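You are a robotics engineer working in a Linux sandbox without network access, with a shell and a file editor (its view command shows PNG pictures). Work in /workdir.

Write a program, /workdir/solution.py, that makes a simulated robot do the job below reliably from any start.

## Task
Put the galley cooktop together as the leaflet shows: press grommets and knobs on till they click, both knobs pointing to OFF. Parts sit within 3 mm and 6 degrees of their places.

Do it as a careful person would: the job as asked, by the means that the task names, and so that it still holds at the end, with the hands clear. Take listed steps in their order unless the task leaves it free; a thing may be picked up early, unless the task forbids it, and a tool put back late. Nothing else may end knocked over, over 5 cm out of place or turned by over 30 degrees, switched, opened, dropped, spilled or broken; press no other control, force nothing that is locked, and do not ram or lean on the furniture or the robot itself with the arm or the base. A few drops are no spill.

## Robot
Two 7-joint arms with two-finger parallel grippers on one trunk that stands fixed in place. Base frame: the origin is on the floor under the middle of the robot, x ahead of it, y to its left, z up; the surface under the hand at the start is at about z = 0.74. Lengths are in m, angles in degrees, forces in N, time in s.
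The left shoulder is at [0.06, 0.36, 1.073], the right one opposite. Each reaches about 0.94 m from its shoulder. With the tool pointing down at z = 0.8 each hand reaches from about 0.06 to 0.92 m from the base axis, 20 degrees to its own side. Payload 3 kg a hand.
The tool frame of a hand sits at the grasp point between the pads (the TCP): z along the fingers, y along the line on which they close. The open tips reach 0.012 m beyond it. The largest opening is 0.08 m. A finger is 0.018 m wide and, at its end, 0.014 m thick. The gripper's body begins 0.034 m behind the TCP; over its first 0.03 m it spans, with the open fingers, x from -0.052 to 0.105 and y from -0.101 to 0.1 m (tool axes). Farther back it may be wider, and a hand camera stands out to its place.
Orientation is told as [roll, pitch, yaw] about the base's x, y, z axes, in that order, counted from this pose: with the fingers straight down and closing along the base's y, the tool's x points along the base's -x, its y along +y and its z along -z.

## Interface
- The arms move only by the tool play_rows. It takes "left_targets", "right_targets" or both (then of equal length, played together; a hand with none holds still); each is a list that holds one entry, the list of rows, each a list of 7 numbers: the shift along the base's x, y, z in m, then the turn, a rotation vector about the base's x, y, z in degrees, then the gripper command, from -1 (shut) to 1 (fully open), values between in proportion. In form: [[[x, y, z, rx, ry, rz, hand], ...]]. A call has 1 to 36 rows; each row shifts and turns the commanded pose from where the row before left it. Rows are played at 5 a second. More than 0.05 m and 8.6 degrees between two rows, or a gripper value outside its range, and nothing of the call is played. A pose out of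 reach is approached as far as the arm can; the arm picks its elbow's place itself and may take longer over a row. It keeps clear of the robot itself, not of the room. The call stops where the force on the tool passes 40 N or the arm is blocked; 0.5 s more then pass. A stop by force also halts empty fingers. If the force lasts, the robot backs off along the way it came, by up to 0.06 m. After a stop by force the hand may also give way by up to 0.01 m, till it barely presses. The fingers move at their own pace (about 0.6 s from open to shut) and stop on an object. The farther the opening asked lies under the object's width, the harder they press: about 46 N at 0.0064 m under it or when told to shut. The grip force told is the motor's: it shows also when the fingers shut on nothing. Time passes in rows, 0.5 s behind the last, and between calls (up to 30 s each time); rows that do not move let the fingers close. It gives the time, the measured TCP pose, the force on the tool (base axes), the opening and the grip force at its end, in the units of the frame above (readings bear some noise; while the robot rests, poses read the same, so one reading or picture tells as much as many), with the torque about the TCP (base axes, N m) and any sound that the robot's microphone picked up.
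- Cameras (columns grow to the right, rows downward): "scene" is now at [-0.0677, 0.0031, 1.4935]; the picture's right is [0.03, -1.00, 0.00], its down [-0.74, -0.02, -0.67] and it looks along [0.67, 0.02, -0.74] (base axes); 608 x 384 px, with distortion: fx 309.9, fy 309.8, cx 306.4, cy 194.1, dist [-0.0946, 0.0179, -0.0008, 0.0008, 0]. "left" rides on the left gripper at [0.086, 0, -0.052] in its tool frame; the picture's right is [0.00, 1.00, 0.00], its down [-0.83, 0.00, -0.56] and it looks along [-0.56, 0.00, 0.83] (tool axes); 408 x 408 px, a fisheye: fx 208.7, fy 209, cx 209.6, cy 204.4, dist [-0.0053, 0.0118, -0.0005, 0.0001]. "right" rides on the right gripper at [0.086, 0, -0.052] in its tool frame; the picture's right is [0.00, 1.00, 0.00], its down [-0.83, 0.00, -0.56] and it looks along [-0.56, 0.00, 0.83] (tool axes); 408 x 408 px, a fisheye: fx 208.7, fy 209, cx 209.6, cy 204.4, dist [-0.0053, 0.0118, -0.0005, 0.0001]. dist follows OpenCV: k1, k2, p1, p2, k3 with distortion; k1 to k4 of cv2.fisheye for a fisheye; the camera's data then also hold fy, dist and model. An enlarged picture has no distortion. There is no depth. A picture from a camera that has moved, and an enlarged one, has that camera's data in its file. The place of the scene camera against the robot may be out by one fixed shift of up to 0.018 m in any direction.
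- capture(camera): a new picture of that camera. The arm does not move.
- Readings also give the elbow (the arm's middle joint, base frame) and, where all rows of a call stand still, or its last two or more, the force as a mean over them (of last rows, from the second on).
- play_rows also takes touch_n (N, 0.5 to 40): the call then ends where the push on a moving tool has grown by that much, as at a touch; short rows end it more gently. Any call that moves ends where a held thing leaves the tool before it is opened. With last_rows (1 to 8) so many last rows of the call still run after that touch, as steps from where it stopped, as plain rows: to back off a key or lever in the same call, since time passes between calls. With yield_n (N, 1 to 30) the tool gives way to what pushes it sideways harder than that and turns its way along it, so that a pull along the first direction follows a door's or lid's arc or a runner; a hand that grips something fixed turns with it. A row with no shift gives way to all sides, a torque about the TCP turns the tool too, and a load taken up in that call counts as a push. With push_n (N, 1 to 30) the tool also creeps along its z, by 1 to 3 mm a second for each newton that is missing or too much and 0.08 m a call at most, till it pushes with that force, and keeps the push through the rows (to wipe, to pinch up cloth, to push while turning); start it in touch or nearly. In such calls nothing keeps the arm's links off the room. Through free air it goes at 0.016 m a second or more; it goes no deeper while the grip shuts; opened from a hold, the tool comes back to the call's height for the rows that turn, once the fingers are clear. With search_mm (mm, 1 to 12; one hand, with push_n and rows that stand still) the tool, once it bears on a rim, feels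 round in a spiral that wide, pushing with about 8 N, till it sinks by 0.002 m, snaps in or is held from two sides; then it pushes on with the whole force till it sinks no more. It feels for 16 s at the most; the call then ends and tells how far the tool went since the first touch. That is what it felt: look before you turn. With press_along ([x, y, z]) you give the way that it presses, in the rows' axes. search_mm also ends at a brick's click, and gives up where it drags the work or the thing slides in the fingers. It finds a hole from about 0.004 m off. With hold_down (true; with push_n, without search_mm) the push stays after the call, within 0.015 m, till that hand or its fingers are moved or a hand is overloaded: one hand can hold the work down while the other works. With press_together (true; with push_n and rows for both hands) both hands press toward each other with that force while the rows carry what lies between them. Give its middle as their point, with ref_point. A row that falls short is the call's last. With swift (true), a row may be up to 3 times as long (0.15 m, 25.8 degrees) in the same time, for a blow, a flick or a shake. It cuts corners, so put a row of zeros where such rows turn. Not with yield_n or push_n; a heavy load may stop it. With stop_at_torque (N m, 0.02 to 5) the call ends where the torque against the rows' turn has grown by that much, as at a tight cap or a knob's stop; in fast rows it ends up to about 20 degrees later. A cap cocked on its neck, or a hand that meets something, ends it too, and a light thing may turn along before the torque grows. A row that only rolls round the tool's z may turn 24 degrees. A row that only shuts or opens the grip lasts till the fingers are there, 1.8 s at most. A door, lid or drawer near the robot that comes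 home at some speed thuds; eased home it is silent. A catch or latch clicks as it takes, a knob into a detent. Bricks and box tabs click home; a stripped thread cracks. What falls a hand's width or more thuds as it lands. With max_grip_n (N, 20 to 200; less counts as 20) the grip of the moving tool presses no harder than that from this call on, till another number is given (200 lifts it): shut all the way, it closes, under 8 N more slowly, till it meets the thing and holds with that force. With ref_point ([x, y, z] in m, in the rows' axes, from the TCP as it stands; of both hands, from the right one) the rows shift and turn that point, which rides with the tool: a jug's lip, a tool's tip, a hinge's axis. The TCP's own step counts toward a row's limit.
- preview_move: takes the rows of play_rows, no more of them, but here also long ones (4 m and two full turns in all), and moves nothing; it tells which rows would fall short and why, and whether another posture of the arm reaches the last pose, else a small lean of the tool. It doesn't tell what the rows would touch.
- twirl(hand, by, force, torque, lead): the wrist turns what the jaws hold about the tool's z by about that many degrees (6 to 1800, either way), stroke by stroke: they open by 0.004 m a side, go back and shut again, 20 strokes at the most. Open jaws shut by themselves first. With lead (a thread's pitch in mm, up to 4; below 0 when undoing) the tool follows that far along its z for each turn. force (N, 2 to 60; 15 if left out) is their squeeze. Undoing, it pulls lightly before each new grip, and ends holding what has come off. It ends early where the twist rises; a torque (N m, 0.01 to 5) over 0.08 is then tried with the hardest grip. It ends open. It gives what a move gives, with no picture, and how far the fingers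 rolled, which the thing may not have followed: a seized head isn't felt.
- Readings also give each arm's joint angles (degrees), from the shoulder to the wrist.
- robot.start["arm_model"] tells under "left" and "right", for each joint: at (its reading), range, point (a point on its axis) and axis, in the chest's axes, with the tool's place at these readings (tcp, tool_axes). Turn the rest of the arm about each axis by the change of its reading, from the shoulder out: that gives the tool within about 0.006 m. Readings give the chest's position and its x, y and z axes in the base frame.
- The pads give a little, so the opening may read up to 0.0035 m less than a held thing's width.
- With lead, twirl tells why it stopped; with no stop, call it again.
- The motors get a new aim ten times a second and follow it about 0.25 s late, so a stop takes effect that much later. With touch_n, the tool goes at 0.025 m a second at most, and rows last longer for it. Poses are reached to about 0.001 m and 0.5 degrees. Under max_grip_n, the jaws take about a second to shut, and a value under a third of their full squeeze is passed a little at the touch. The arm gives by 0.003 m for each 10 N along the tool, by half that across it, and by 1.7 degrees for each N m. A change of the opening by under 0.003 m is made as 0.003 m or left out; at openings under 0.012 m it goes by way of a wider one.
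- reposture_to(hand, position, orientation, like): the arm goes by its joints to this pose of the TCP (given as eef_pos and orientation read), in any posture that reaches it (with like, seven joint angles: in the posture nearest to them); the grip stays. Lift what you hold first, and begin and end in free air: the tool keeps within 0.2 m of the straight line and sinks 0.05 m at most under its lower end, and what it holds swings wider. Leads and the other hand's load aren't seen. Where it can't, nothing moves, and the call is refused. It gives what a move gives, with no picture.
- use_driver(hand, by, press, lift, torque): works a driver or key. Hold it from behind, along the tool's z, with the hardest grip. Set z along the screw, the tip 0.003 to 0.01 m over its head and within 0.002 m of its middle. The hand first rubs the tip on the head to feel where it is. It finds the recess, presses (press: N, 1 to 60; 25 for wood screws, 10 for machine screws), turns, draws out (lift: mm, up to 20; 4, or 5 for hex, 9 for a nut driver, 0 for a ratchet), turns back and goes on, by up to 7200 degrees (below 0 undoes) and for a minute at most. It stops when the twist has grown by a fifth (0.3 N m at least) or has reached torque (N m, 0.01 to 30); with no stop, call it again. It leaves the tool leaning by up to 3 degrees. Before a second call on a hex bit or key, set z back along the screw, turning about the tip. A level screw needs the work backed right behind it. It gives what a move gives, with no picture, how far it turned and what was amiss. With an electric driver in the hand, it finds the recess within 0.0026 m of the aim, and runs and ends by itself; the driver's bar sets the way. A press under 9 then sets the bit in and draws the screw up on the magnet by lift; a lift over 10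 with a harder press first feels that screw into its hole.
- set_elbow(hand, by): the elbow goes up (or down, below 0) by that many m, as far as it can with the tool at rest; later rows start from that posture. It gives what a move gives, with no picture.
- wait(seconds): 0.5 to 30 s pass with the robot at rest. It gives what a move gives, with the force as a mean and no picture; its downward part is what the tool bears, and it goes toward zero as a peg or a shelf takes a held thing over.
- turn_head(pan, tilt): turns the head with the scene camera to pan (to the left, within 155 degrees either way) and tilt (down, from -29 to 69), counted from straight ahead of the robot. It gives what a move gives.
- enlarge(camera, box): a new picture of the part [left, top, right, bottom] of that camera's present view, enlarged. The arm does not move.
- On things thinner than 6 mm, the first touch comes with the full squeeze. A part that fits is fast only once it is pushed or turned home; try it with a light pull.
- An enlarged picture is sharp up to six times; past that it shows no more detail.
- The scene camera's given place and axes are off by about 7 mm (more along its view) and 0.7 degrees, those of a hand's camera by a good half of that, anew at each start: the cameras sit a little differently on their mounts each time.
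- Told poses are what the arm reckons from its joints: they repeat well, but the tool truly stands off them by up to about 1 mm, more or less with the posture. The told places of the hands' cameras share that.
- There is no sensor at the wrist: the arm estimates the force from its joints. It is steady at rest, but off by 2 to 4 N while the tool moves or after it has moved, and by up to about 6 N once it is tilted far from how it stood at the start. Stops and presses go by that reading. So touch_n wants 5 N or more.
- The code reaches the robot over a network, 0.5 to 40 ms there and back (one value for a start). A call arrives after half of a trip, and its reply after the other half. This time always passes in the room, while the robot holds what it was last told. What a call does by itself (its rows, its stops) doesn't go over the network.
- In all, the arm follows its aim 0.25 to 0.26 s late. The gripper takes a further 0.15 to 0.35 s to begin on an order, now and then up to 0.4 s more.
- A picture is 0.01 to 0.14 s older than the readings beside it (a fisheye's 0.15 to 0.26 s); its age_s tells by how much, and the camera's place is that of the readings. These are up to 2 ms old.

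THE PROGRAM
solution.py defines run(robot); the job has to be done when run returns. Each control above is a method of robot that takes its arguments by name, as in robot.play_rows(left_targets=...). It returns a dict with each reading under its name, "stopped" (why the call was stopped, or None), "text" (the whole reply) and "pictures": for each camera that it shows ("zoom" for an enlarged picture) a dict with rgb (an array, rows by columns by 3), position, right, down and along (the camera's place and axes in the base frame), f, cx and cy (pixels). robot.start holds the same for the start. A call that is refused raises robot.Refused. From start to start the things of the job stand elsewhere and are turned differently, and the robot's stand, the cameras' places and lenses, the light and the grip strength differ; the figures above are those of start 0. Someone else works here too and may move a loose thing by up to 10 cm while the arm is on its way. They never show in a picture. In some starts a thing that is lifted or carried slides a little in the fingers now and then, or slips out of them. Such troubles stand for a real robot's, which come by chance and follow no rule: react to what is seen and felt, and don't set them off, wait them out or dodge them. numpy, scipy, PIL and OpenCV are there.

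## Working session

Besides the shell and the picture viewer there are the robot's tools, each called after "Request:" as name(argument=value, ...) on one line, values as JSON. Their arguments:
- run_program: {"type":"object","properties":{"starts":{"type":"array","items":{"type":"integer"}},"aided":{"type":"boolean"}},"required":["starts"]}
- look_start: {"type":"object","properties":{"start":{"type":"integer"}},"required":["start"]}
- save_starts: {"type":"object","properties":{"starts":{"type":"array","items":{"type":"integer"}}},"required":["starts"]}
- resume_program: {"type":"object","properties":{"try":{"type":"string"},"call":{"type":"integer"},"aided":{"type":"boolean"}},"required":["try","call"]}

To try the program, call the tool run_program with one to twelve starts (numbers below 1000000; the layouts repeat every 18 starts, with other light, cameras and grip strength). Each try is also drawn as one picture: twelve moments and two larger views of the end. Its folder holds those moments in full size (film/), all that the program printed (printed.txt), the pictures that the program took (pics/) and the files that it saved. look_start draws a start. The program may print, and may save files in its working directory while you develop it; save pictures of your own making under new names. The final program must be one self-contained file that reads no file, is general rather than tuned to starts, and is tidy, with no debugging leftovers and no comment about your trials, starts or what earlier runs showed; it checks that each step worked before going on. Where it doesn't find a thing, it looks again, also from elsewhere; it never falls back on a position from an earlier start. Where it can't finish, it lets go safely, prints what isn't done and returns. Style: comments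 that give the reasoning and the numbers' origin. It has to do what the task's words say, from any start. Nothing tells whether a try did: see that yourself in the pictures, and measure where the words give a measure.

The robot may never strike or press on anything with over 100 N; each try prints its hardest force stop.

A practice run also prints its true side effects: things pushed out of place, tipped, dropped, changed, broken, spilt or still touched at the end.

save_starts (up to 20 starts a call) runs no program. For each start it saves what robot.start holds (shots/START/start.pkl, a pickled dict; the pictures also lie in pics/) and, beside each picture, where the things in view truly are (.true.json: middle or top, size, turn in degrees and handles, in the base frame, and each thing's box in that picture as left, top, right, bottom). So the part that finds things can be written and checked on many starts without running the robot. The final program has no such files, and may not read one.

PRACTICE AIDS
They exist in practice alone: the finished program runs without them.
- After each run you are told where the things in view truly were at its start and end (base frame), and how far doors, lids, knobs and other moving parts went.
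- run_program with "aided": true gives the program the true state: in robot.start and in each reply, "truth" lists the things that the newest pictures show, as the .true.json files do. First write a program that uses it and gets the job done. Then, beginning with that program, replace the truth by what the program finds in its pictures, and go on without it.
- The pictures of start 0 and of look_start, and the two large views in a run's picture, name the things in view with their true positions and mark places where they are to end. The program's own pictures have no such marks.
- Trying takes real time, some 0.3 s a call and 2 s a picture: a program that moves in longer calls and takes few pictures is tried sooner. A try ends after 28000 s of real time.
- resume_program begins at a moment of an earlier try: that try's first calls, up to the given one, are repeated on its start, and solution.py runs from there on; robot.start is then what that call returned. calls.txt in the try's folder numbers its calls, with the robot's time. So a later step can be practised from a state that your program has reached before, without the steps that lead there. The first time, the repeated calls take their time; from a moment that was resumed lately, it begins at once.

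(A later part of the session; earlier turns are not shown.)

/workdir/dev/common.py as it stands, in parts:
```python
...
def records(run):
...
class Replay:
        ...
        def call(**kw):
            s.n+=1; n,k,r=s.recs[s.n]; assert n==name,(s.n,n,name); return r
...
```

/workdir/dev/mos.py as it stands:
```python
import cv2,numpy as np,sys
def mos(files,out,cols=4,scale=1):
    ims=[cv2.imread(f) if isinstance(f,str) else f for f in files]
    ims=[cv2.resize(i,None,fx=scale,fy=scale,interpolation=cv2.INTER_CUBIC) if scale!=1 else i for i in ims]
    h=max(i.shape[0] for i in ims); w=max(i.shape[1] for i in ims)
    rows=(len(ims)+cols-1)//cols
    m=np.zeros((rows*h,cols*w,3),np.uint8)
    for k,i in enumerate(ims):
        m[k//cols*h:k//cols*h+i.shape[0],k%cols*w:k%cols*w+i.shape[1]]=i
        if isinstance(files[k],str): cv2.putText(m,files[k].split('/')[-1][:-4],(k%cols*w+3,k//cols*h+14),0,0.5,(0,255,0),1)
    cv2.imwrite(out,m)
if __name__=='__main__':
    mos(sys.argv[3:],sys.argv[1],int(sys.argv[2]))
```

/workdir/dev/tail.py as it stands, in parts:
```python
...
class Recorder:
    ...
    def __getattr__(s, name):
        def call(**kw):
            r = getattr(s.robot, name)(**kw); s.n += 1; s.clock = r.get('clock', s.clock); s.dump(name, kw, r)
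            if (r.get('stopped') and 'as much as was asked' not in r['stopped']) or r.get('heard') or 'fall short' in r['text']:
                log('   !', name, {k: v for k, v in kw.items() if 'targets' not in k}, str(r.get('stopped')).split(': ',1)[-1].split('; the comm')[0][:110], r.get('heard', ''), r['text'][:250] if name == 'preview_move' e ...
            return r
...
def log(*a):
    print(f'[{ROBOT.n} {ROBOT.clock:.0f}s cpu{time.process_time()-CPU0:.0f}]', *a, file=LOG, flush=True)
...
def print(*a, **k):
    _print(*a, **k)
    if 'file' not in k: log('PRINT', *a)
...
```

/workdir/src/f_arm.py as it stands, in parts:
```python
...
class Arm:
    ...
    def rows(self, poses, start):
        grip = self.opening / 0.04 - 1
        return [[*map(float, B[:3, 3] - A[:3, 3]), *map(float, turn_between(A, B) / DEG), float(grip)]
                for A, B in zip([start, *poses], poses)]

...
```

Request:
run_program(starts=[36,37,39,41,44,45,48,53], aided=true)

```text
start 36: the program ran to its end; ended at 932 s after 545 calls; force stops 0; side effects: none; picture: runs/014_start36/film.png
truly, at the start (base frame, m): pan support middle [0.537, 0.349, 0.772], turned -70.0 degrees; pan support middle [0.718, 0.248, 0.772], turned 27.0 degrees; large burner crown middle [0.798, -0.411, 0.754], turned 103.0 degrees; large burner disc middle [0.795, -0.292, 0.753], turned -147.0 degrees; small burner crown middle [0.443, -0.431, 0.754], turned 89.0 degrees; small burner disc middle [0.625, -0.345, 0.756], turned -90.0 degrees; knob bezel middle [0.675, -0.24, 0.753], turned -26.0 degrees; knob bezel middle [0.555, -0.34, 0.753], turned -90.0 degrees; rubber grommet middle [0.549, -0.465, 0.748], turned -172.0 degrees; rubber grommet middle [0.535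, -0.224, 0.758], turned -152.0 degrees; rubber grommet middle [0.672, -0.38, 0.758], turned 161.0 degrees; rubber grommet middle [0.722, -0.449, 0.758], turned 83.0 degrees; cooktop knob middle [0.61, -0.262, 0.762], turned -15.0 degrees; cooktop knob middle [0.469, -0.267, 0.762], turned 141.0 degrees; cooktop body middle [0.61, -0.02, 0.783], turned -90.0 degrees; cooktop kit board middle [0.62, -0.02, 0.75], turned -90.0 degrees
truly, at the end (base frame, m): pan support middle [0.671, 0.25, 0.772], turned 150.0 degrees; pan support middle [0.749, 0.134, 0.791], turned -27.0 degrees; large burner crown middle [0.643, 0.062, 0.809], turned -110.0 degrees; large burner disc middle [0.643, 0.062, 0.821], turned 1.0 degrees; small burner crown middle [0.643, -0.102, 0.809], turned -26.0 degrees; small burner disc middle [0.643, -0.102, 0.821], turned -43.0 degrees; knob bezel middle [0.675, -0.24, 0.753], turned -26.0 degrees; knob bezel middle [0.555, -0.34, 0.753], turned -90.0 degrees; rubber grommet middle [0.7, 0.004, 0.799], turned -77.0 degrees; rubber grommet middle [0.585, -0.045, 0.798], turned -110.0 degrees; rubber grommet middle [0.585, 0.119, 0.798], turned -149.0 degrees; rubber grommet middle [0.7, -0.16, 0.798], turned 110.0 degrees; cooktop knob middle [0.61, -0.262, 0.762], turned -15.0 degrees; cooktop knob middle [0.469, -0.267, 0.762], turned 141.0 degrees
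Looking round again: the left arm was stopped: stopped in row 12 (left hand): the held thing left the tool; the commanded pose is now the measured one.
Looking round again: the pan support isn't to be seen in the hand.
Setting it down where it is: the pan support isn't to be seen in the hand.
Looking round again: the pan support isn't where it was set down.
Looking round again: the pan support isn't where it was set down.
Looking round again: the pan support isn't where it was set down.
Looking round again: the pan support isn't where it was set down.
Giving up: the pan support isn't to be seen in the hand.
Setting it down where it is: the pan support isn't to be seen in the hand.
Not fitted: pan support, pan support, bezel, bezel, knob, knob.

start 37: the program ran to its end; ended at 607 s after 166 calls; force stops 0; side effects: none; picture: runs/014_start37/film.png
truly, at the start (base frame, m): pan support middle [0.334, 0.491, 0.772], turned -94.0 degrees; pan support middle [0.553, 0.446, 0.772], turned 112.0 degrees; large burner crown middle [0.601, -0.137, 0.75], turned -148.0 degrees; large burner disc middle [0.492, -0.119, 0.756], turned 4.0 degrees; small burner crown middle [0.418, -0.123, 0.759], turned -75.0 degrees; small burner disc middle [0.425, -0.195, 0.756], turned -90.0 degrees; knob bezel middle [0.248, 0.045, 0.751], turned -91.0 degrees; knob bezel middle [0.355, -0.19, 0.753], turned -90.0 degrees; rubber grommet middle [0.257, -0.293, 0.758], turned -8.0 degrees; rubber grommet middle [0.322, -0.07, 0.758], turned 159.0 degrees; rubber grommet middle [0.44, -0.308, 0.748], turned 89.0 degrees; rubber grommet middle [0.574, -0.229, 0.758], turned -121.0 degrees; cooktop knob middle [0.272, -0.118, 0.762], turned -159.0 degrees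; cooktop knob middle [0.247, -0.238, 0.759], turned 125.0 degrees; cooktop body middle [0.41, 0.13, 0.783], turned -90.0 degrees; cooktop kit board middle [0.42, 0.13, 0.75], turned -90.0 degrees
truly, at the end (base frame, m): pan support middle [0.334, 0.491, 0.772], turned -94.0 degrees; pan support middle [0.553, 0.446, 0.772], turned 112.0 degrees; large burner crown middle [0.601, -0.137, 0.75], turned -148.0 degrees; large burner disc middle [0.492, -0.119, 0.756], turned 4.0 degrees; small burner crown middle [0.418, -0.123, 0.759], turned -75.0 degrees; small burner disc middle [0.425, -0.195, 0.756], turned -90.0 degrees; knob bezel middle [0.248, 0.045, 0.751], turned -91.0 degrees; knob bezel middle [0.355, -0.19, 0.753], turned -90.0 degrees; rubber grommet middle [0.257, -0.293, 0.758], turned -8.0 degrees; rubber grommet middle [0.322, -0.07, 0.758], turned 159.0 degrees; rubber grommet middle [0.44, -0.308, 0.748], turned 89.0 degrees; rubber grommet middle [0.574, -0.229, 0.758], turned -121.0 degrees; cooktop knob middle [0.272, -0.118, 0.762], turned -159.0 degrees; cooktop knob middle [0.247, -0.238, 0.759], turned 125.0 degrees
Looking round again: there is no way to take the grommet.
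Leaving out a look: the left arm didn't reach its goal.
Looking round again: there is no way to take the grommet.
Looking round again: there is no way to take the grommet.
Looking round again: there is no way to take the grommet.
Looking round again: there is no way to take the grommet.
Looking round again: there is no way to take the grommet.
Giving up: there is no way to take the grommet.
Not fitted: grommet, grommet, grommet, grommet, large burner crown, small burner crown, large burner disc, small burner disc, pan support, pan support, bezel, bezel, knob, knob.

start 39: the program ran to its end; ended at 471 s after 341 calls; force stops 1, the hardest at 40 N; side effects: none; picture: runs/014_start39/film.png
truly, at the start (base frame, m): pan support middle [0.376, 0.409, 0.768], turned 30.0 degrees; pan support middle [0.554, 0.402, 0.772], turned 88.0 degrees; large burner crown middle [0.593, -0.284, 0.759], turned 135.0 degrees; large burner disc middle [0.644, -0.379, 0.753], turned -120.0 degrees; small burner crown middle [0.512, -0.2, 0.759], turned -124.0 degrees; small burner disc middle [0.475, -0.295, 0.756], turned -90.0 degrees; knob bezel middle [0.405, -0.205, 0.753], turned -90.0 degrees; knob bezel middle [0.405, -0.29, 0.753], turned -90.0 degrees; rubber grommet middle [0.333, -0.389, 0.758], turned -91.0 degrees; rubber grommet middle [0.409, -0.419, 0.748], turned -28.0 degrees; rubber grommet middle [0.422, -0.334, 0.757], turned 170.0 degrees; rubber grommet middle [0.657, -0.283, 0.749], turned -168.0 degrees; cooktop knob middle [0.296, 0.102, 0.759], turned 111.0 degrees; cooktop knob middle [0.335, -0.29, 0.762], turned -125.0 degrees; cooktop body middle [0.46, 0.03, 0.783], turned -90.0 degrees; cooktop kit board middle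 [0.47, 0.03, 0.75], turned -90.0 degrees
truly, at the end (base frame, m): pan support middle [0.492, -0.052, 0.821], turned -90.0 degrees; pan support middle [0.492, 0.112, 0.821], turned 0.0 degrees; large burner crown middle [0.492, 0.112, 0.809], turned -151.0 degrees; large burner disc middle [0.492, 0.113, 0.821], turned -48.0 degrees; small burner crown middle [0.492, -0.051, 0.809], turned -65.0 degrees; small burner disc middle [0.492, -0.051, 0.821], turned -32.0 degrees; knob bezel middle [0.375, -0.03, 0.801], turned -166.0 degrees; knob bezel middle [0.374, 0.09, 0.801], turned -122.0 degrees; rubber grommet middle [0.435, 0.006, 0.798], turned -15.0 degrees; rubber grommet middle [0.435, 0.17, 0.798], turned -120.0 degrees; rubber grommet middle [0.55, -0.109, 0.798], turned 118.0 degrees; rubber grommet middle [0.55, 0.055, 0.798], turned -104.0 degrees; cooktop knob middle [0.374, 0.09, 0.819], turned -89.0 degrees; cooktop knob middle [0.374, -0.03, 0.819], turned -91.0 degrees
Looking round again: the grommet isn't where it was set down.
The cooktop is put together.

start 41: the program ran to its end; ended at 494 s after 367 calls; force stops 0; side effects: none; picture: runs/014_start41/film.png
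truly, at the start (base frame, m): pan support middle [0.519, 0.386, 0.772], turned 154.0 degrees; pan support middle [0.73, 0.351, 0.772], turned 169.0 degrees; large burner crown middle [0.748, -0.332, 0.759], turned 61.0 degrees; large burner disc middle [0.735, -0.226, 0.756], turned -123.0 degrees; small burner crown middle [0.574, -0.362, 0.753], turned -27.0 degrees; small burner disc middle [0.625, -0.245, 0.756], turned -90.0 degrees; knob bezel middle [0.565, -0.125, 0.753], turned -4.0 degrees; knob bezel middle [0.554, -0.211, 0.753], turned 73.0 degrees; rubber grommet middle [0.654, -0.333, 0.758], turned 56.0 degrees; rubber grommet middle [0.551, -0.292, 0.758], turned 77.0 degrees; rubber grommet middle [0.613, -0.184, 0.758], turned -45.0 degrees; rubber grommet middle [0.83, -0.167, 0.748], turned 65.0 degrees; cooktop knob middle [0.472, -0.258, 0.762], turned -94.0 degrees; cooktop knob middle [0.447, -0.334, 0.759], turned -127.0 degrees; cooktop body middle [0.61, 0.08, 0.783], turned -90.0 degrees; cooktop kit board middle [0.62, 0.08, 0.75], turned -90.0 degrees
truly, at the end (base frame, m): pan support middle [0.642, -0.002, 0.821], turned 0.0 degrees; pan support middle [0.642, 0.162, 0.821], turned 90.0 degrees; large burner crown middle [0.642, 0.162, 0.809], turned -121.0 degrees; large burner disc middle [0.643, 0.162, 0.821], turned -64.0 degrees; small burner crown middle [0.642, -0.002, 0.809], turned 107.0 degrees; small burner disc middle [0.642, -0.002, 0.821], turned -46.0 degrees; knob bezel middle [0.525, 0.14, 0.801], turned 54.0 degrees; knob bezel middle [0.524, 0.021, 0.801], turned 69.0 degrees; rubber grommet middle [0.7, -0.059, 0.798], turned 179.0 degrees; rubber grommet middle [0.585, 0.22, 0.798], turned -150.0 degrees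; rubber grommet middle [0.585, 0.056, 0.798], turned 16.0 degrees; rubber grommet middle [0.7, 0.105, 0.798], turned -4.0 degrees; cooktop knob middle [0.524, 0.14, 0.819], turned -85.0 degrees; cooktop knob middle [0.524, 0.02, 0.819], turned -92.0 degrees
Looking round again: the grommet keeps shifting in the hand.
The cooktop is put together.

start 44: the program ran to its end; ended at 398 s after 219 calls; force stops 7, the hardest at 46 N; side effects: none; picture: runs/014_start44/film.png
truly, at the start (base frame, m): pan support middle [0.379, 0.319, 0.772], turned 177.0 degrees; pan support middle [0.599, 0.293, 0.772], turned 119.0 degrees; large burner crown middle [0.613, -0.254, 0.759], turned -113.0 degrees; large burner disc middle [0.586, -0.347, 0.756], turned -169.0 degrees; small burner crown middle [0.512, -0.27, 0.759], turned -97.0 degrees; small burner disc middle [0.475, -0.345, 0.756], turned -90.0 degrees; knob bezel middle [0.405, -0.255, 0.753], turned -90.0 degrees; knob bezel middle [0.405, -0.34, 0.753], turned -90.0 degrees; rubber grommet middle [0.355, -0.415, 0.759], turned -90.0 degrees; rubber grommet middle [0.39, -0.385, 0.757], turned -174.0 degrees; rubber grommet middle [0.457, -0.462, 0.749], turned 85.0 degrees; rubber grommet middle [0.649, -0.323, 0.749], turned -81.0 degrees; cooktop knob middle [0.295, -0.02, 0.759], turned -57.0 degrees; cooktop knob middle [0.306, -0.354, 0.762], turned 121.0 degrees; cooktop body middle [0.46, -0.02, 0.783], turned -90.0 degrees; cooktop kit board middle [0.47, -0.02, 0.75], turned -90.0 degrees
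truly, at the end (base frame, m): pan support middle [0.379, 0.319, 0.772], turned 177.0 degrees; pan support middle [0.599, 0.293, 0.772], turned 119.0 degrees; large burner crown middle [0.613, -0.254, 0.759], turned -113.0 degrees; large burner disc middle [0.586, -0.347, 0.756], turned -169.0 degrees; small burner crown middle [0.512, -0.27, 0.759], turned -97.0 degrees; small burner disc middle [0.475, -0.345, 0.756], turned -90.0 degrees; knob bezel middle [0.405, -0.255, 0.753], turned -90.0 degrees; knob bezel middle [0.405, -0.34, 0.753], turned -90.0 degrees; rubber grommet middle [0.355, -0.415, 0.759], turned -90.0 degrees; rubber grommet middle [0.39, -0.385, 0.757], turned -174.0 degrees; rubber grommet middle [0.429, -0.081, 0.806], turned 1.0 degrees; rubber grommet middle [0.649, -0.323, 0.749], turned -81.0 degrees; cooktop knob middle [0.295, -0.02, 0.759], turned -57.0 degrees; cooktop knob middle [0.306, -0.354, 0.762], turned 121.0 degrees
Trying from elsewhere: the left camera doesn't show the pads and the cooktop clearly.
Looking round again: the right arm was stopped: stopped in row 34 (right hand): the force on the tool passed its limit at 40 N (the readings are from after the stop); the commanded pose is now the measured one.
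Looking round again: the left arm was stopped: stopped in row 19 (left hand): the force on the tool passed its limit at 46 N (the readings are from after the stop); the commanded pose is now the measured one.
Looking round again: the left arm was stopped: stopped in row 18 (left hand): the force on the tool passed its limit at 40 N (the readings are from after the stop); the commanded pose is now the measured one.
Looking round again: the left arm was stopped: stopped in row 18 (left hand): the force on the tool passed its limit at 40 N (the readings are from after the stop); the commanded pose is now the measured one.
Looking round again: the left arm was stopped: stopped in row 18 (left hand): the force on the tool passed its limit at 40 N (the readings are from after the stop); the commanded pose is now the measured one.
Looking round again: the left arm was stopped: stopped in row 18 (left hand): the force on the tool passed its limit at 40 N (the readings are from after the stop); the commanded pose is now the measured one.
Giving up: the left arm was stopped: stopped in row 18 (left hand): the force on the tool passed its limit at 40 N (the readings are from after the stop); the commanded pose is now the measured one.
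Not fitted: grommet, grommet, grommet, grommet, large burner crown, small burner crown, large burner disc, small burner disc, pan support, pan support, bezel, bezel, knob, knob.

start 45: the program ran to its end; ended at 1114 s after 662 calls; force stops 0; side effects: none; picture: runs/014_start45/film.png
truly, at the start (base frame, m): pan support middle [0.573, 0.517, 0.768], turned -131.0 degrees; pan support middle [0.765, 0.446, 0.772], turned -128.0 degrees; large burner crown middle [0.769, -0.119, 0.759], turned 3.0 degrees; large burner disc middle [0.826, -0.285, 0.756], turned -33.0 degrees; small burner crown middle [0.678, -0.117, 0.759], turned 37.0 degrees; small burner disc middle [0.675, -0.195, 0.756], turned -90.0 degrees; knob bezel middle [0.605, -0.105, 0.753], turned -90.0 degrees; knob bezel middle [0.605, -0.19, 0.753], turned -90.0 degrees; rubber grommet middle [0.65, -0.284, 0.758], turned -157.0 degrees; rubber grommet middle [0.522, -0.309, 0.749], turned -53.0 degrees; rubber grommet middle [0.553, -0.234, 0.757], turned 10.0 degrees; rubber grommet middle [0.832, -0.162, 0.758], turned -90.0 degrees; cooktop knob middle [0.523, -0.089, 0.762], turned 93.0 degrees; cooktop knob middle [0.494, -0.202, 0.758], turned 25.0 degrees; cooktop body middle [0.66, 0.13, 0.783], turned -90.0 degrees; cooktop kit board middle [0.67, 0.13, 0.75], turned -90.0 degrees
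truly, at the end (base frame, m): pan support middle [0.687, 0.229, 0.821], turned 179.0 degrees; pan support middle [0.685, 0.065, 0.821], turned 89.0 degrees; large burner crown middle [0.687, 0.229, 0.809], turned -120.0 degrees; large burner disc middle [0.687, 0.229, 0.821], turned -5.0 degrees; small burner crown middle [0.685, 0.065, 0.809], turned 100.0 degrees; small burner disc middle [0.686, 0.065, 0.821], turned -33.0 degrees; knob bezel middle [0.567, 0.089, 0.801], turned -153.0 degrees; knob bezel middle [0.569, 0.208, 0.801], turned -135.0 degrees; rubber grommet middle [0.628, 0.123, 0.798], turned -18.0 degrees; rubber grommet middle [0.742, 0.007, 0.798], turned -3.0 degrees; rubber grommet middle [0.744, 0.171, 0.798], turned -47.0 degrees; rubber grommet middle [0.63, 0.287, 0.798], turned -150.0 degrees; cooktop knob middle [0.601, 0.121, 0.81], turned -56.0 degrees; cooktop knob middle [0.57, 0.249, 0.81], turned -150.0 degrees
Looking round again: the right arm didn't reach its goal.
Looking round again: the right arm didn't reach its goal.
Looking round again: there is no place for the knob as it is held.
Setting it down where it is: there is no place for the knob as it is held.
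Looking round again: the knob doesn't go into its place.
Setting it down where it is: the knob isn't to be seen in the hand.
Looking round again: the knob keeps shifting in the hand.
Setting it down where it is: the knob doesn't go into its place.
Looking round again: the knob doesn't go into its place.
Looking round again: the knob isn't where it was set down.
Looking round again: the knob doesn't sit right.
Giving up: the knob doesn't go into its place.
Not fitted: knob, knob.

start 48: the program ran to its end; ended at 711 s after 180 calls; force stops 0; side effects: none; picture: runs/014_start48/film.png
truly, at the start (base frame, m): pan support middle [0.589, 0.359, 0.772], turned -91.0 degrees; pan support middle [0.756, 0.327, 0.772], turned 20.0 degrees; large burner crown middle [0.785, -0.253, 0.759], turned 92.0 degrees; large burner disc middle [0.846, -0.342, 0.753], turned 155.0 degrees; small burner crown middle [0.689, -0.209, 0.759], turned 147.0 degrees; small burner disc middle [0.675, -0.295, 0.756], turned -90.0 degrees; knob bezel middle [0.602, -0.224, 0.753], turned -73.0 degrees; knob bezel middle [0.605, -0.29, 0.753], turned -90.0 degrees; rubber grommet middle [0.505, -0.41, 0.749], turned 17.0 degrees; rubber grommet middle [0.633, -0.41, 0.749], turned 45.0 degrees; rubber grommet middle [0.706, -0.397, 0.758], turned -156.0 degrees; rubber grommet middle [0.831, -0.172, 0.758], turned 119.0 degrees; cooktop knob middle [0.494, -0.15, 0.758], turned 95.0 degrees; cooktop knob middle [0.535, -0.29, 0.762], turned -125.0 degrees; cooktop body middle [0.66, 0.03, 0.783], turned -90.0 degrees; cooktop kit board middle [0.67, 0.03, 0.75], turned -90.0 degrees
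truly, at the end (base frame, m): pan support middle [0.589, 0.359, 0.772], turned -91.0 degrees; pan support middle [0.756, 0.327, 0.772], turned 20.0 degrees; large burner crown middle [0.785, -0.253, 0.759], turned 92.0 degrees; large burner disc middle [0.846, -0.342, 0.753], turned 155.0 degrees; small burner crown middle [0.689, -0.209, 0.759], turned 147.0 degrees; small burner disc middle [0.675, -0.295, 0.756], turned -90.0 degrees; knob bezel middle [0.602, -0.224, 0.753], turned -73.0 degrees; knob bezel middle [0.605, -0.29, 0.753], turned -90.0 degrees; rubber grommet middle [0.635, 0.17, 0.798], turned 71.0 degrees; rubber grommet middle [0.633, -0.41, 0.749], turned 45.0 degrees; rubber grommet middle [0.635, 0.006, 0.798], turned -108.0 degrees; rubber grommet middle [0.75, -0.109, 0.798], turned 148.0 degrees; cooktop knob middle [0.494, -0.15, 0.758], turned 95.0 degrees; cooktop knob middle [0.535, -0.29, 0.762], turned -125.0 degrees
Looking round again: no part that is needed next can be taken.
Looking round again: no part that is needed next can be taken.
Looking round again: no part that is needed next can be taken.
Looking round again: no part that is needed next can be taken.
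Looking round again: no part that is needed next can be taken.
Looking round again: no part that is needed next can be taken.
Giving up: no part that is needed next can be taken.
Not fitted: grommet, large burner crown, small burner crown, large burner disc, small burner disc, pan support, pan support, bezel, bezel, knob, knob.

start 53: the program ran to its end; ended at 1242 s after 537 calls; force stops 2, the hardest at 40 N; side effects: none; picture: runs/014_start53/film.png
truly, at the start (base frame, m): pan support middle [0.344, 0.428, 0.772], turned -177.0 degrees; pan support middle [0.535, 0.404, 0.772], turned 122.0 degrees; large burner crown middle [0.597, -0.212, 0.754], turned 158.0 degrees; large burner disc middle [0.584, -0.075, 0.756], turned 2.0 degrees; small burner crown middle [0.425, -0.155, 0.759], turned -90.0 degrees; small burner disc middle [0.425, -0.245, 0.756], turned -90.0 degrees; knob bezel middle [0.356, -0.354, 0.752], turned -3.0 degrees; knob bezel middle [0.25, -0.353, 0.75], turned 25.0 degrees; rubber grommet middle [0.305, -0.315, 0.759], turned -90.0 degrees; rubber grommet middle [0.365, -0.202, 0.758], turned -91.0 degrees; rubber grommet middle [0.449, -0.369, 0.748], turned 155.0 degrees; rubber grommet middle [0.562, -0.338, 0.758], turned -8.0 degrees; cooktop knob middle [0.244, 0.096, 0.758], turned -88.0 degrees; cooktop knob middle [0.274, -0.25, 0.762], turned -116.0 degrees; cooktop body middle [0.41, 0.08, 0.783], turned -90.0 degrees; cooktop kit board middle [0.42, 0.08, 0.75], turned -90.0 degrees
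truly, at the end (base frame, m): pan support middle [0.458, 0.195, 0.821], turned 0.0 degrees; pan support middle [0.457, 0.032, 0.821], turned 0.0 degrees; large burner crown middle [0.458, 0.195, 0.809], turned -127.0 degrees; large burner disc middle [0.458, 0.195, 0.821], turned -13.0 degrees; small burner crown middle [0.457, 0.031, 0.809], turned -31.0 degrees; small burner disc middle [0.457, 0.031, 0.821], turned -156.0 degrees; knob bezel middle [0.321, -0.033, 0.801], turned -155.0 degrees; knob bezel middle [0.279, -0.094, 0.753], turned -55.0 degrees; rubber grommet middle [0.515, 0.137, 0.798], turned -146.0 degrees; rubber grommet middle [0.514, -0.027, 0.798], turned -30.0 degrees; rubber grommet middle [0.401, 0.253, 0.798], turned 89.0 degrees; rubber grommet middle [0.4, 0.089, 0.798], turned 76.0 degrees; cooktop knob middle [0.244, 0.116, 0.753], turned -43.0 degrees; cooktop knob middle [0.286, -0.216, 0.762], turned -116.0 degrees
Leaving out a look: the right arm didn't reach its goal.
Looking round again: the right arm was stopped: stopped in row 32 (right hand): the arm was blocked; the commanded pose is now the measured one.
Looking round again: the right arm was stopped: stopped in row 4 (right hand): the held thing left the tool; the commanded pose is now the measured one.
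Looking round again: the left arm was stopped: stopped in row 16 (left hand): the held thing left the tool; the commanded pose is now the measured one.
Leaving out a look: the right arm didn't reach its goal.
Looking round again: a part is missing.
Leaving out a look: the right arm didn't reach its goal.
Looking round again: the bezel isn't where it was seen.
Looking round again: no part that is needed next can be taken.
Looking round again: there is no way to take the bezel.
Looking round again: no part that is needed next can be taken.
Giving up: the bezel isn't to be seen in the hand.
Setting it down where it is: the bezel isn't to be seen in the hand.
Not fitted: bezel, knob, knob.
```

```bash
cd /workdir && cat > dev/L <<'EOF'
#!/bin/bash
# L RUN FROM TO : compact log between call numbers
grep -v '^      ' /workdir/runs/$1/log.txt | grep -v '== advance\|^   missing \[\]\| parts $\|leaflet' | sed -E 's/ cpu[0-9]+//; s/ merit-?[0-9]+//; s/\.0([],])/\1/g; s/-0([],])/0\1/g; s/, /,/g; s/  +/ /g; s/play_rows //' | awk -v a=${2:-0} -v b=${3:-9999} '{ if (match($0,/^\[[0-9]+/)) n=substr($0,2,RLENGTH-1)+0; if (n>=a && n<=b) print }' | cut -c1-${W:-190}
EOF
chmod +x dev/L; grep -n PRINT runs/014_start{45,53,36}/log.txt | cut -c1-130 | sed 's/runs.014_//; s/.log.txt:[0-9]*//; s/Looking round again//'
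```

```text
start45:[89 123s cpu22] PRINT : the right arm didn't reach its goal.
start45:[159 215s cpu34] PRINT : the right arm didn't reach its goal.
start45:[345 442s cpu56] PRINT : there is no place for the knob as it is held.
start45:[345 442s cpu57] PRINT Setting it down where it is: there is no place for the knob as it is held.
start45:[415 618s cpu85] PRINT : the knob doesn't go into its place.
start45:[417 622s cpu85] PRINT Setting it down where it is: the knob isn't to be seen in the hand.
start45:[449 658s cpu97] PRINT : the knob keeps shifting in the hand.
start45:[464 673s cpu98] PRINT Setting it down where it is: the knob doesn't go into its place.
start45:[505 766s cpu109] PRINT : the knob doesn't go into its place.
start45:[545 827s cpu120] PRINT : the knob isn't where it was set down.
start45:[586 879s cpu131] PRINT : the knob doesn't sit right.
start45:[654 1102s cpu217] PRINT Giving up: the knob doesn't go into its place.
start45:[662 1114s cpu217] PRINT Not fitted: knob, knob.
start53:[34 72s cpu32] PRINT Leaving out a look: the right arm didn't reach its goal.
start53:[59 125s cpu41] PRINT : the right arm was stopped: stopped in row 32 (right hand): 
start53:[222 349s cpu79] PRINT : the right arm was stopped: stopped in row 4 (right hand):
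start53:[342 499s cpu90] PRINT : the left arm was stopped: stopped in row 16 (left hand): 
start53:[366 595s cpu179] PRINT Leaving out a look: the right arm didn't reach its goal.
start53:[380 658s cpu215] PRINT : a part is missing.
start53:[402 751s cpu300] PRINT Leaving out a look: the right arm didn't reach its goal.
start53:[410 789s cpu327] PRINT : the bezel isn't where it was seen.
start53:[432 883s cpu419] PRINT : no part that is needed next can be taken.
start53:[458 987s cpu505] PRINT : there is no way to take the bezel.
start53:[480 1082s cpu598] PRINT : no part that is needed next can be taken.
start53:[531 1230s cpu694] PRINT Giving up: the bezel isn't to be seen in the hand.
start53:[533 1232s cpu694] PRINT Setting it down where it is: the bezel isn't to be seen in the hand.
start53:[537 1242s cpu695] PRINT Not fitted: bezel, knob, knob.
start36:[228 317s cpu60] PRINT : the left arm was stopped: stopped in row 12 (left hand): 
start36:[276 407s cpu81] PRINT : the pan support isn't to be seen in the hand.
start36:[278 411s cpu81] PRINT Setting it down where it is: the pan support isn't to be seen in the hand.
start36:[334 524s cpu106] PRINT : the pan support isn't where it was set down.
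start36:[387 631s cpu127] PRINT : the pan support isn't where it was set down.
start36:[440 733s cpu149] PRINT : the pan support isn't where it was set down.
start36:[493 828s cpu170] PRINT : the pan support isn't where it was set down.
start36:[539 916s cpu192] PRINT Giving up: the pan support isn't to be seen in the hand.
start36:[541 922s cpu193] PRINT Setting it down where it is: the pan support isn't to be seen in the hand.
start36:[545 932s cpu193] PRINT Not fitted: pan support, pan support, bezel, bezel, knob, knob.
```

```bash
cd /workdir/dev && cat > track.py <<'EOF'
"""when did things (truly) move?  track.py RUN name"""
from common import *
R=records(sys.argv[1]); last=None
for i,(n,kw,r) in enumerate(R):
    for t in r.get('truth') or []:
        if t['name']==sys.argv[2]:
            k=(t['centre'],t['yaw'])
            if k!=last: print(i,k)
            last=k
EOF
for s in 45 53; do python track.py 014_start$s 'cooktop body'; done; python track.py 014_start53 'cooktop kit board'
```

```text
0 ([0.66, 0.13, 0.783], -90.0)
394 ([0.656, 0.141, 0.783], -91.0)
395 ([0.654, 0.147, 0.783], -91.0)
407 ([0.655, 0.147, 0.783], -91.0)
442 ([0.654, 0.147, 0.783], -91.0)
639 ([0.654, 0.148, 0.783], -91.0)
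0 ([0.41, 0.08, 0.783], -90.0)
342 ([0.425, 0.114, 0.783], -91.0)
0 ([0.42, 0.08, 0.75], -90.0)
342 ([0.435, 0.113, 0.75], -91.0)
```

```bash
cd /workdir && W=210 dev/L 014_start53 322 343; echo; dev/L 014_start53 46 60; echo; dev/L 014_start53 208 222; cd dev; python - <<'EOF'
from common import *
R=records('014_start53')
for i in range(330,343):
    n,kw,r=R[i]
    print(i,n,{k:v for k,v in kw.items() if 'targets' not in k and k!='box'},r.get('left_eef_pos'),r.get('left_orientation'),r.get('left_contact_force'),r.get('left_gripper_width'))
EOF
```

```text
[323 468s] lowered True off [0.7,0.4,-0.4]
[326 471s] look True score 1.19 bezel mid[323.9,139.2,801.3] tilt0 moved [0.4,0.2,0]
[326 471s] offset 0.4 mm 0.0 deg
[328 477s] ! preview_move {} None left hand would fall short: row 8 (row 8: the arm would meet the other arm; short by 0.01 m and 1.0 degrees; no clear posture reaches the last pose from here; it does with the 
[329 477s] ! preview_move {} None left hand would fall short: row 8 (row 8: the arm would meet the robot's body; short by 0.039 m and 1.0 degrees; no clear posture reaches the last pose from here)
[331 477s] plan bezel mid[249.3,-352.3,750.7] tilt17 left cost 7.7 seat None grasp [245.2,-355.9,759.8] rpy[4,-3,-131] place [379.8,317.6,764.1] rpy[0,-20,-120]
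[335 490s] look True score 1.31 bezel mid[250.2,-352.6,750.7] tilt17 moved [0.9,-0.3,0]
[337 490s] plan bezel mid[250.2,-352.6,750.7] tilt17 left cost 5.2 seat None grasp [246.2,-356.3,759.8] rpy[4,-3,-129] place [379.8,317.6,764.1] rpy[0,-20,-120]
[340 494s] gripped 0.0428 38.9 off [-0.6,-0.2,0.4]
[342 499s] ! {} the held thing left the tool 
[342 499s] PRINT Looking round again: the left arm was stopped: stopped in row 16 (left hand): the held thing left the tool; the commanded pose is now the measured one.
 missing ['bezel']

[48 106s] by hand 
 missing ['large burner crown']
[51 110s] plan grommet mid[447.7,-371.8,749.3] tilt92 right cost 2.8 seat None grasp [446.3,-374.6,755.6] rpy[0,8,64] place [350.6,77,812.8] rpy[0,10,90]
[53 114s] look True score 1.22 grommet mid[448.8,-371.1,748.3] tilt90 moved [1.1,0.7,-1]
[55 114s] plan grommet mid[448.8,-371.1,748.3] tilt90 right cost 0.4 seat None grasp [447.7,-373.3,757.2] rpy[0,10,65] place [350.6,77.4,815.3] rpy[0,10,90]
[58 118s] gripped 0.0156 1.6 off [0.3,0.2,-0.1]
[59 125s] ! {} the arm was blocked 
[59 125s] PRINT Looking round again: the right arm was stopped: stopped in row 32 (right hand): the arm was blocked; the commanded pose is now the measured one.

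[209 337s] ! {'push_n': 10,'search_mm': 4,'press_along': [0,0,-1]} it sank and bears again,or is held from two sides 
[209 337s] lowered True off [-0.8,0,0]
[212 340s] look True score 1.09 small burner crown mid[440.9,-0.8,808.8] tilt0 moved [-0.7,0.4,-0.9]
[212 340s] offset 1.2 mm 0.0 deg
[214 340s] plan small burner disc mid[424.6,-244.9,757.3] tilt0 right cost 1.9 seat 0 grasp [424.6,-244.9,768.3] rpy[0,0,45] place [442.4,-2.3,832.9] rpy[0,0,135]
[216 344s] look True score 1.27 small burner disc mid[425.8,-246.9,756.9] tilt0 moved [1.1,-1.9,-0.4]
[218 344s] plan small burner disc mid[425.8,-246.9,756.9] tilt0 right cost 1.7 seat 0 grasp [425.8,-246.9,767.9] rpy[0,0,45] place [442.4,-2.3,832.9] rpy[0,0,60]
[221 348s] gripped 0.0429 39.2 off [-0.6,0,-0.3]
[222 349s] ! {} the held thing left the tool 
[222 349s] PRINT Looking round again: the right arm was stopped: stopped in row 4 (right hand): the held thing left the tool; the commanded pose is now the measured one.
330 preview_move {} None None None None
331 preview_move {} None None None None
332 play_rows {} [0.2999, -0.3266, 0.8232] [4.1, -3.6, -126.2] [0.7, -1.3, 0.6] 0.0536
333 play_rows {} [0.2539, -0.3498, 0.8238] [4.4, -3.5, -130.6] [1.5, -0.1, -0.7] 0.0536
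334 play_rows {} [0.2427, -0.3538, 0.7894] [4.4, -3.5, -131.1] [1.8, -1.1, -1.0] 0.0536
335 enlarge {'camera': 'left'} None None None None
336 preview_move {} None None None None
337 preview_move {} None None None None
338 play_rows {} [0.2456, -0.3556, 0.7795] [4.5, -3.0, -129.3] [1.1, 1.0, 0.8] 0.0536
339 play_rows {'touch_n': 7} [0.2457, -0.3565, 0.7602] [4.1, -3.3, -129.3] [2.6, -1.5, -0.4] 0.0536
340 play_rows {} [0.2456, -0.3565, 0.7602] [4.1, -3.3, -129.3] [2.5, -1.6, -0.3] 0.0428
341 play_rows {} [0.246, -0.3562, 0.8135] [4.1, -3.3, -129.3] [1.3, 0.2, 1.1] 0.0428
342 play_rows {} [0.2954, -0.0619, 0.8022] [3.5, -11.8, -119.5] [-0.6, -2.6, 0.2] 0.0
```

```bash
cd /workdir/dev; cat > rows.py <<'EOF'
"""rows.py RUN call...: cumulative commanded positions of a call's rows"""
from common import *
R=records(sys.argv[1]); off=int(os.environ.get('OFF',0))
for c in map(int,sys.argv[2:]):
    n,kw,r=R[c-off]; side='left' if 'left_targets' in kw else 'right'; rows=np.array(kw[side+'_targets'][0])
    p0=next(R[k][2][side+'_eef_pos'] for k in range(c-off-1,-1,-1) if side+'_eef_pos' in R[k][2])
    print(c,side,len(rows),'from',p0,'to',r[side+'_eef_pos'],r[side+'_orientation'],'F',r[side+'_contact_force'],'joints',r[side+'_joint angles'],r['stopped'])
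    print('  ',' '.join(f'{x:.0f},{y:.0f},{z:.0f}' for x,y,z in (p0+np.cumsum(rows[:,:3],0))*1000))
EOF
python rows.py 014_start53 332 333 334 341 342 59; python - <<'EOF'
from common import *
R=records('014_start53'); print(R[342][2]['text'][-700:]); print(R[59][2]['text'][-500:])
EOF
```

```text
332 left 36 from [0.3604, 0.7197, 1.0997] to [0.2999, -0.3266, 0.8232] [4.1, -3.6, -126.2] F [0.7, -1.3, 0.6] joints [60.9, 47.7, 11.8, 87.0, -12.0, 41.1, -48.9] None
   396,701,1088 431,678,1076 465,652,1064 497,623,1053 517,602,1045 536,579,1037 553,554,1029 570,529,1021 585,502,1013 599,474,1005 611,445,998 622,415,990 631,384,982 638,352,974 644,320,966 647,287,958 649,253,950 649,219,943 646,185,935 642,150,927 636,115,919 628,81,911 617,46,903 605,12,895 590,-21,888 573,-55,880 554,-87,872 534,-119,864 511,-149,856 486,-179,848 459,-207,840 431,-234,833 401,-260,825 369,-284,824 335,-306,824 300,-327,825
333 left 6 from [0.2999, -0.3266, 0.8232] to [0.2539, -0.3498, 0.8238] [4.4, -3.5, -130.6] F [1.5, -0.1, -0.7] joints [39.3, 62.1, 48.5, 81.5, -52.7, 54.1, -30.4] None
   263,-345,823 244,-354,823 244,-354,823 244,-354,806 244,-354,788 244,-354,788
334 left 3 from [0.2539, -0.3498, 0.8238] to [0.2427, -0.3538, 0.7894] [4.4, -3.5, -131.1] F [1.8, -1.1, -1.0] joints [41.8, 65.3, 46.3, 79.8, -54.0, 51.8, -29.7] None
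   249,-352,807 243,-354,790 243,-354,790
341 left 28 from [0.2456, -0.3565, 0.7602] to [0.246, -0.3562, 0.8135] [4.1, -3.3, -129.3] F [1.3, 0.2, 1.1] joints [41.8, 63.0, 46.6, 79.6, -51.6, 53.7, -29.3] None
   246,-356,795 246,-356,829 246,-356,829 273,-332,829 299,-307,829 322,-281,829 344,-254,829 364,-227,829 388,-189,828 408,-151,830 422,-122,854 433,-94,870 445,-55,874 454,-17,874 460,21,874 462,59,874 462,95,873 458,139,873 449,180,873 437,219,872 421,255,872 406,281,846 385,311,825 380,317,824 380,317,824 380,317,802 380,317,779 380,317,779
342 left 36 from [0.246, -0.3562, 0.8135] to [0.2954, -0.0619, 0.8022] [3.5, -11.8, -119.5] F [-0.6, -2.6, 0.2] joints [-2.0, 36.3, 50.1, 139.5, -61.5, 18.4, -19.3] stopped in row 16 (left hand): the held thing left the tool; the commanded pose is now the measured one
   250,-337,813 254,-318,812 258,-298,811 261,-279,810 265,-260,809 269,-241,808 273,-222,807 277,-202,806 281,-183,805 284,-164,804 288,-145,803 292,-125,802 296,-106,801 300,-87,800 304,-68,799 307,-48,798 311,-29,797 315,-10,796 319,9,795 323,28,794 327,48,793 330,67,792 334,86,791 338,105,790 342,125,789 346,144,788 350,163,787 353,182,786 357,202,785 361,221,784 365,240,783 369,259,782 373,279,781 376,298,780 380,317,779 380,317,779
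59 right 36 from [0.448, -0.3731, 0.7571] to [0.4367, -0.0571, 0.9759] [124.0, -24.7, 165.1] F [3.7, -2.6, -1.8] joints [29.3, 65.6, 39.7, 82.9, -76.8, 169.4, -143.1] stopped in row 32 (right hand): the arm was blocked; the commanded pose is now the measured one
   448,-373,792 448,-373,827 448,-373,827 452,-363,827 455,-353,827 458,-343,827 461,-332,827 464,-321,827 466,-311,828 468,-300,829 470,-289,830 471,-277,840 472,-266,850 473,-255,860 474,-243,870 474,-231,879 474,-220,887 473,-208,895 472,-196,901 471,-184,906 470,-172,910 468,-160,913 466,-148,919 463,-136,926 460,-124,935 457,-112,947 453,-100,952 449,-88,958 445,-75,965 440,-64,971 435,-52,976 430,-40,982 424,-28,991 418,-16,998 411,-5,1005 404,7,1011
1.5, 18.4, -19.3]
left_elbow: [0.2919, 0.305, 1.2959]
right_eef_pos: [0.3599, -0.7198, 1.0998]
right_orientation: [0.2, -0.2, -0.1]
right_contact_force: [0.7, -0.3, -1.4]
right_moment: [-0.15, 0.05, -0.23]
right_gripper_width: 0.054
right_grasp_force: 0.1
right_joint angles: [-60.7, -15.0, 9.8, 130.6, 3.1, 64.3, -52.5]
right_elbow: [0.0711, -0.35, 1.3991]
left joints allow a turn about the tool's z of: [200.0, -220.0]
chest position: [0.0, -0.0001, 1.0729]
chest axes: [[1.0, 0.0001, 0.0], [-0.0001, 1.0, 0.0], [0.0, 0.0, 1.0]]
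head pan, tilt: [4.0, 53.0]
stops so far: 3, the hardest at 40 N
stopped in row 16 (left hand): the held thing left the tool; the commanded pose is now the measured one
ight_grasp_force: 1.6
right_joint angles: [29.3, 65.6, 39.7, 82.9, -76.8, 169.4, -143.1]
right_elbow: [0.308, -0.16, 1.1461]
right joints allow a turn about the tool's z of: [280.0, -70.0]
the right wrist leant on something, up to 48 N
chest position: [-0.0002, -0.0, 1.0729]
chest axes: [[1.0, 0.0001, 0.0001], [-0.0001, 1.0, 0.0002], [-0.0001, -0.0002, 1.0]]
head pan, tilt: [4.0, 53.0]
stops so far: 1
stopped in row 32 (right hand): the arm was blocked; the commanded pose is now the measured one
```

```bash
cd /workdir/dev; python - <<'EOF'
from common import *
import re
base=None
for s in (36,37,39,41,44,45,48,53):
    R=records(f'014_start{s}')
    seen={}
    for i,(n,kw,r) in enumerate(R):
        if n!='play_rows': continue
        for l in r['text'].split('\n'):
            if re.match(r'(clock|left_|right_|chest|head pan|heard|stops so far|(left|right) joints allow)',l) or 'as much as was asked' in l or 'it sank' in l: continue
            seen.setdefault(re.sub(r'[-0-9.]+','#',l),[]).append((i,l))
    print(s)
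    for k,v in seen.items(): print('   ',[i for i,_ in v][:8],v[0][1][:260])
EOF
```

```text
36
    [228] stopped in row 12 (left hand): the held thing left the tool; the commanded pose is now the measured one
    [331, 384, 437, 490] the left tool went since the first touch: [-0.0022, 0.005, -0.0077]
37
    [37, 38] left hand out of reach, approached as far as the arm can: row 15 (row 15: the arm would meet the other arm; short by 0.022 m and 4.0 degrees)
39
    [121] stopped in row 2 (right hand): the held thing left the tool; the commanded pose is now the measured one
    [148] the right tool went since the first touch: [-0.0009, -0.0005, -0.0084]
    [148] stopped in row 3 (right hand): the force on the tool passed its limit at 40 N (the readings are from after the stop); the commanded pose is now the measured one
    [243] the left tool went since the first touch: [-0.0012, 0.0006, 0.0006]
41
    [101, 123, 214, 338] the right tool went since the first touch: [-0.0004, -0.0001, -0.0071]
    [170] the left tool went since the first touch: [-0.0022, -0.0002, -0.0004]
44
    [41] stopped in row 34 (right hand): the force on the tool passed its limit at 40 N (the readings are from after the stop); the commanded pose is now the measured one
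    [68, 93, 136, 161, 186, 211] stopped in row 19 (left hand): the force on the tool passed its limit at 46 N (the readings are from after the stop); the commanded pose is now the measured one
45
    [88, 89, 157, 158, 159] right hand out of reach, approached as far as the arm can: row 12 (row 12: the arm is stretched; short by 0.023 m and 7.0 degrees)
    [400, 407, 414, 490, 497, 504, 639, 646] the left tool went since the first touch: [-0.0002, -0.003, -0.0003]
    [535, 542] the right tool went since the first touch: [-0.006, -0.0093, -0.0027]
48
    [50] stopped in row 2 (right hand): the held thing left the tool; the commanded pose is now the measured one
    [77] the right tool went since the first touch: [-0.0009, -0.0009, -0.0004]
53
    [33, 34, 365, 366, 401, 402] right hand out of reach, approached as far as the arm can: row 5 (row 5: the arm would meet the other arm; short by 0.021 m and 3.0 degrees)
    [59] the right wrist leant on something, up to 48 N
    [59] stopped in row 32 (right hand): the arm was blocked; the commanded pose is now the measured one
    [149] the left tool went since the first touch: [-0.0015, -0.0003, -0.0008]
    [149, 175] stopped in row 3 (left hand): the force on the tool passed its limit at 40 N (the readings are from after the stop); the commanded pose is now the measured one
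    [209] the right tool went since the first touch: [-0.0008, -0.0005, 0.0001]
    [222] stopped in row 4 (right hand): the held thing left the tool; the commanded pose is now the measured one
    [333, 341] left hand out of reach, approached as far as the arm can: row 2 (row 2: the arm would meet the other arm; short by 0.01 m and 1.0 degrees)
    [342] stopped in row 16 (left hand): the held thing left the tool; the commanded pose is now the measured one
```

```bash
cd /workdir && dev/L 014_start44 30 69; cd dev; python rows.py 014_start44 41 68 | cut -c1-700; cd ..; echo; dev/L 014_start36 218 278
```

```text
[31 67s] look True score 1.23 grommet mid[457,-461.6,749.3] tilt180 moved [-0.4,-3,-0.8]
[33 67s] plan grommet mid[457,-461.6,749.3] tilt180 right cost 14.4 seat None grasp [457,-464.7,755.7] rpy[0,50,-90] place [403.9,-23.1,813.7] rpy[0,-20,150]
[35 75s] look True score 1.24 grommet mid[458.2,-459.3,750.8] tilt180 moved [1.1,2.4,1.5]
[37 75s] plan grommet mid[458.2,-459.3,750.8] tilt180 right cost 7.5 seat None grasp [458.2,-462.3,757.2] rpy[0,50,-90] place [403.9,-23.1,813.7] rpy[0,-20,150]
[40 80s] gripped 0.0166 5.7 off [-0.3,0.4,0]
[41 87s] ! {} the force on the tool passed its limit at 40 N (the readings are from after the stop) 
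[41 87s] PRINT Looking round again: the right arm was stopped: stopped in row 34 (right hand): the force on the tool passed its limit at 40 N (the readings are from after the stop); the comm
[43 91s] load True score 0.22 w 0.0166 shift [0.8,1.6,-2] turn [-0.1,-2.5,-0.4]
[45 98s] load True score 0.86 w 0.0166 shift [-2,-2.4,0.4] turn [0,2.4,0]
[47 100s] lowered True off [0.6,-0.1,0.3]
[50 103s] look True score 0.83 grommet mid[370,-20.5,806.6] tilt180 moved [0.4,0.3,0.1]
[60 110s] plan grommet mid[369.3,-22.2,806] tilt180 left cost 10.8 seat None grasp [366.6,-23.7,812.4] rpy[0,50,-150] place [397.1,-16.4,813.7] rpy[0,-20,-60]
[62 132s] look True score 1.03 grommet mid[370.6,-22.3,806.2] tilt180 moved [1.3,-0.1,0.2]
[64 132s] plan grommet mid[370.6,-22.3,806.2] tilt180 left cost 8.1 seat None grasp [368,-23.8,812.6] rpy[0,50,-150] place [427.3,-76.3,813.7] rpy[0,-20,-60]
[67 137s] gripped 0.0166 5.6 off [0.5,-0.2,-0.6]
[68 141s] ! {} the force on the tool passed its limit at 46 N (the readings are from after the stop) 
[68 141s] PRINT Looking round again: the left arm was stopped: stopped in row 19 (left hand): the force on the tool passed its limit at 46 N (the readings are from after the stop); the comma
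41 right 36 from [0.4579, -0.4619, 0.7572] to [0.4064, -0.0213, 0.8855] [76.7, 15.4, 108.1] F [-4.8, 0.0, 1.3] joints [20.1, 55.8, 22.4, 77.0, 7.8, 123.2, -49.3] stopped in row 34 (right hand): the force on the tool passed its limit at 40 N (the readings are from after the stop); the commanded pose is now the measured one
   458,-462,791 458,-462,825 458,-462,825 464,-447,826 470,-432,826 475,-416,827 480,-400,827 484,-384,827 487,-367,827 490,-351,828 492,-334,828 494,-317,828 494,-299,828 494,-282,828 494,-265,828 493,-247,829 490,-230,829 488,-212,830 484,-194,833 480,-177,840 475,-159,847 469,-142,855 463,-125,863 456,-108,871 448,-91,889 440,-75,898 430,-58,898 420,-42,899 410,-27,902 406,-21,902 406,-21,902 406,-21,883 406,-21,863 406,-21,844 406,-21,825 406,-21,825
68 left 21 from [0.3685, -0.024, 0.812] to [0.4252, -0.0762, 0.8951] [130.1, 51.7, -91.7] F [-1.7, -1.1, 0.9] joints [52.5, 37.6, 5.4, 140.5, -160.0, 112.8, 27.0] stopped in row 19 (left hand): the force on the tool passed its limit at 46 N (the readings are from after the stop); the commanded pose is now the measured one
   368,-24,826 368,-24,826 373,-29,828 378,-33,838 383,-38,857 388,-43,878 393,-47,888 399,-52,894 404,-56,902 408,-60,913 412,-64,927 417,-68,941 421,-72,945 426,-76,945 426,-76,945 426,-76,921 426,-76,896 426,-76,872 426,-76,847 426,-76,822 426,-76,822

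[220 306s] plan pan support mid[715.4,247.2,773.3] tilt0 left cost 1.8 seat 0 grasp [702.3,273.1,799.4] rpy[0,0,-63] place [642,90.9,846.1] rpy[0,0,-90]
[222 310s] look True score 0.99 pan support mid[717.2,249.1,772.5] tilt0 moved [1.8,1.9,-0.8]
[224 310s] plan pan support mid[717.2,249.1,772.5] tilt0 left cost -0.8 seat 0 grasp [704,275,798.6] rpy[0,0,-63] place [642,90.9,846.1] rpy[0,0,-90]
[227 314s] gripped 0.0053 37.6 off [0.2,-0.7,0.9]
[228 317s] ! {} the held thing left the tool 
[228 317s] PRINT Looking round again: the left arm was stopped: stopped in row 12 (left hand): the held thing left the tool; the commanded pose is now the measured one.
 missing ['pan support']
[265 394s] by hand 
 missing ['pan support']
[267 394s] plan pan support mid[535.1,347.7,773.3] tilt0 left cost 0.2 seat 0 grasp [507.8,337.8,799.5] rpy[0,0,20] place [642,90.9,846.1] rpy[0,0,-90]
[269 399s] look True score 1.10 pan support mid[536,347,772.3] tilt0 moved [0.9,-0.7,-1]
[271 399s] plan pan support mid[536,347,772.3] tilt0 left cost -0.7 seat 0 grasp [508.8,337.1,798.6] rpy[0,0,20] place [642,90.9,846.1] rpy[0,0,-90]
[274 403s] gripped 0.0053 37.6 off [0.1,0,0]
[276 407s] load False score -0.28 w 0.0053 shift [0,0,0] turn [0,0,0]
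[276 407s] PRINT Looking round again: the pan support isn't to be seen in the hand.
[278 411s] load False score -2.25 w 0.0053 shift [0,0,0] turn [0,0,0]
[278 411s] PRINT Setting it down where it is: the pan support isn't to be seen in the hand.
 missing ['pan support']
```

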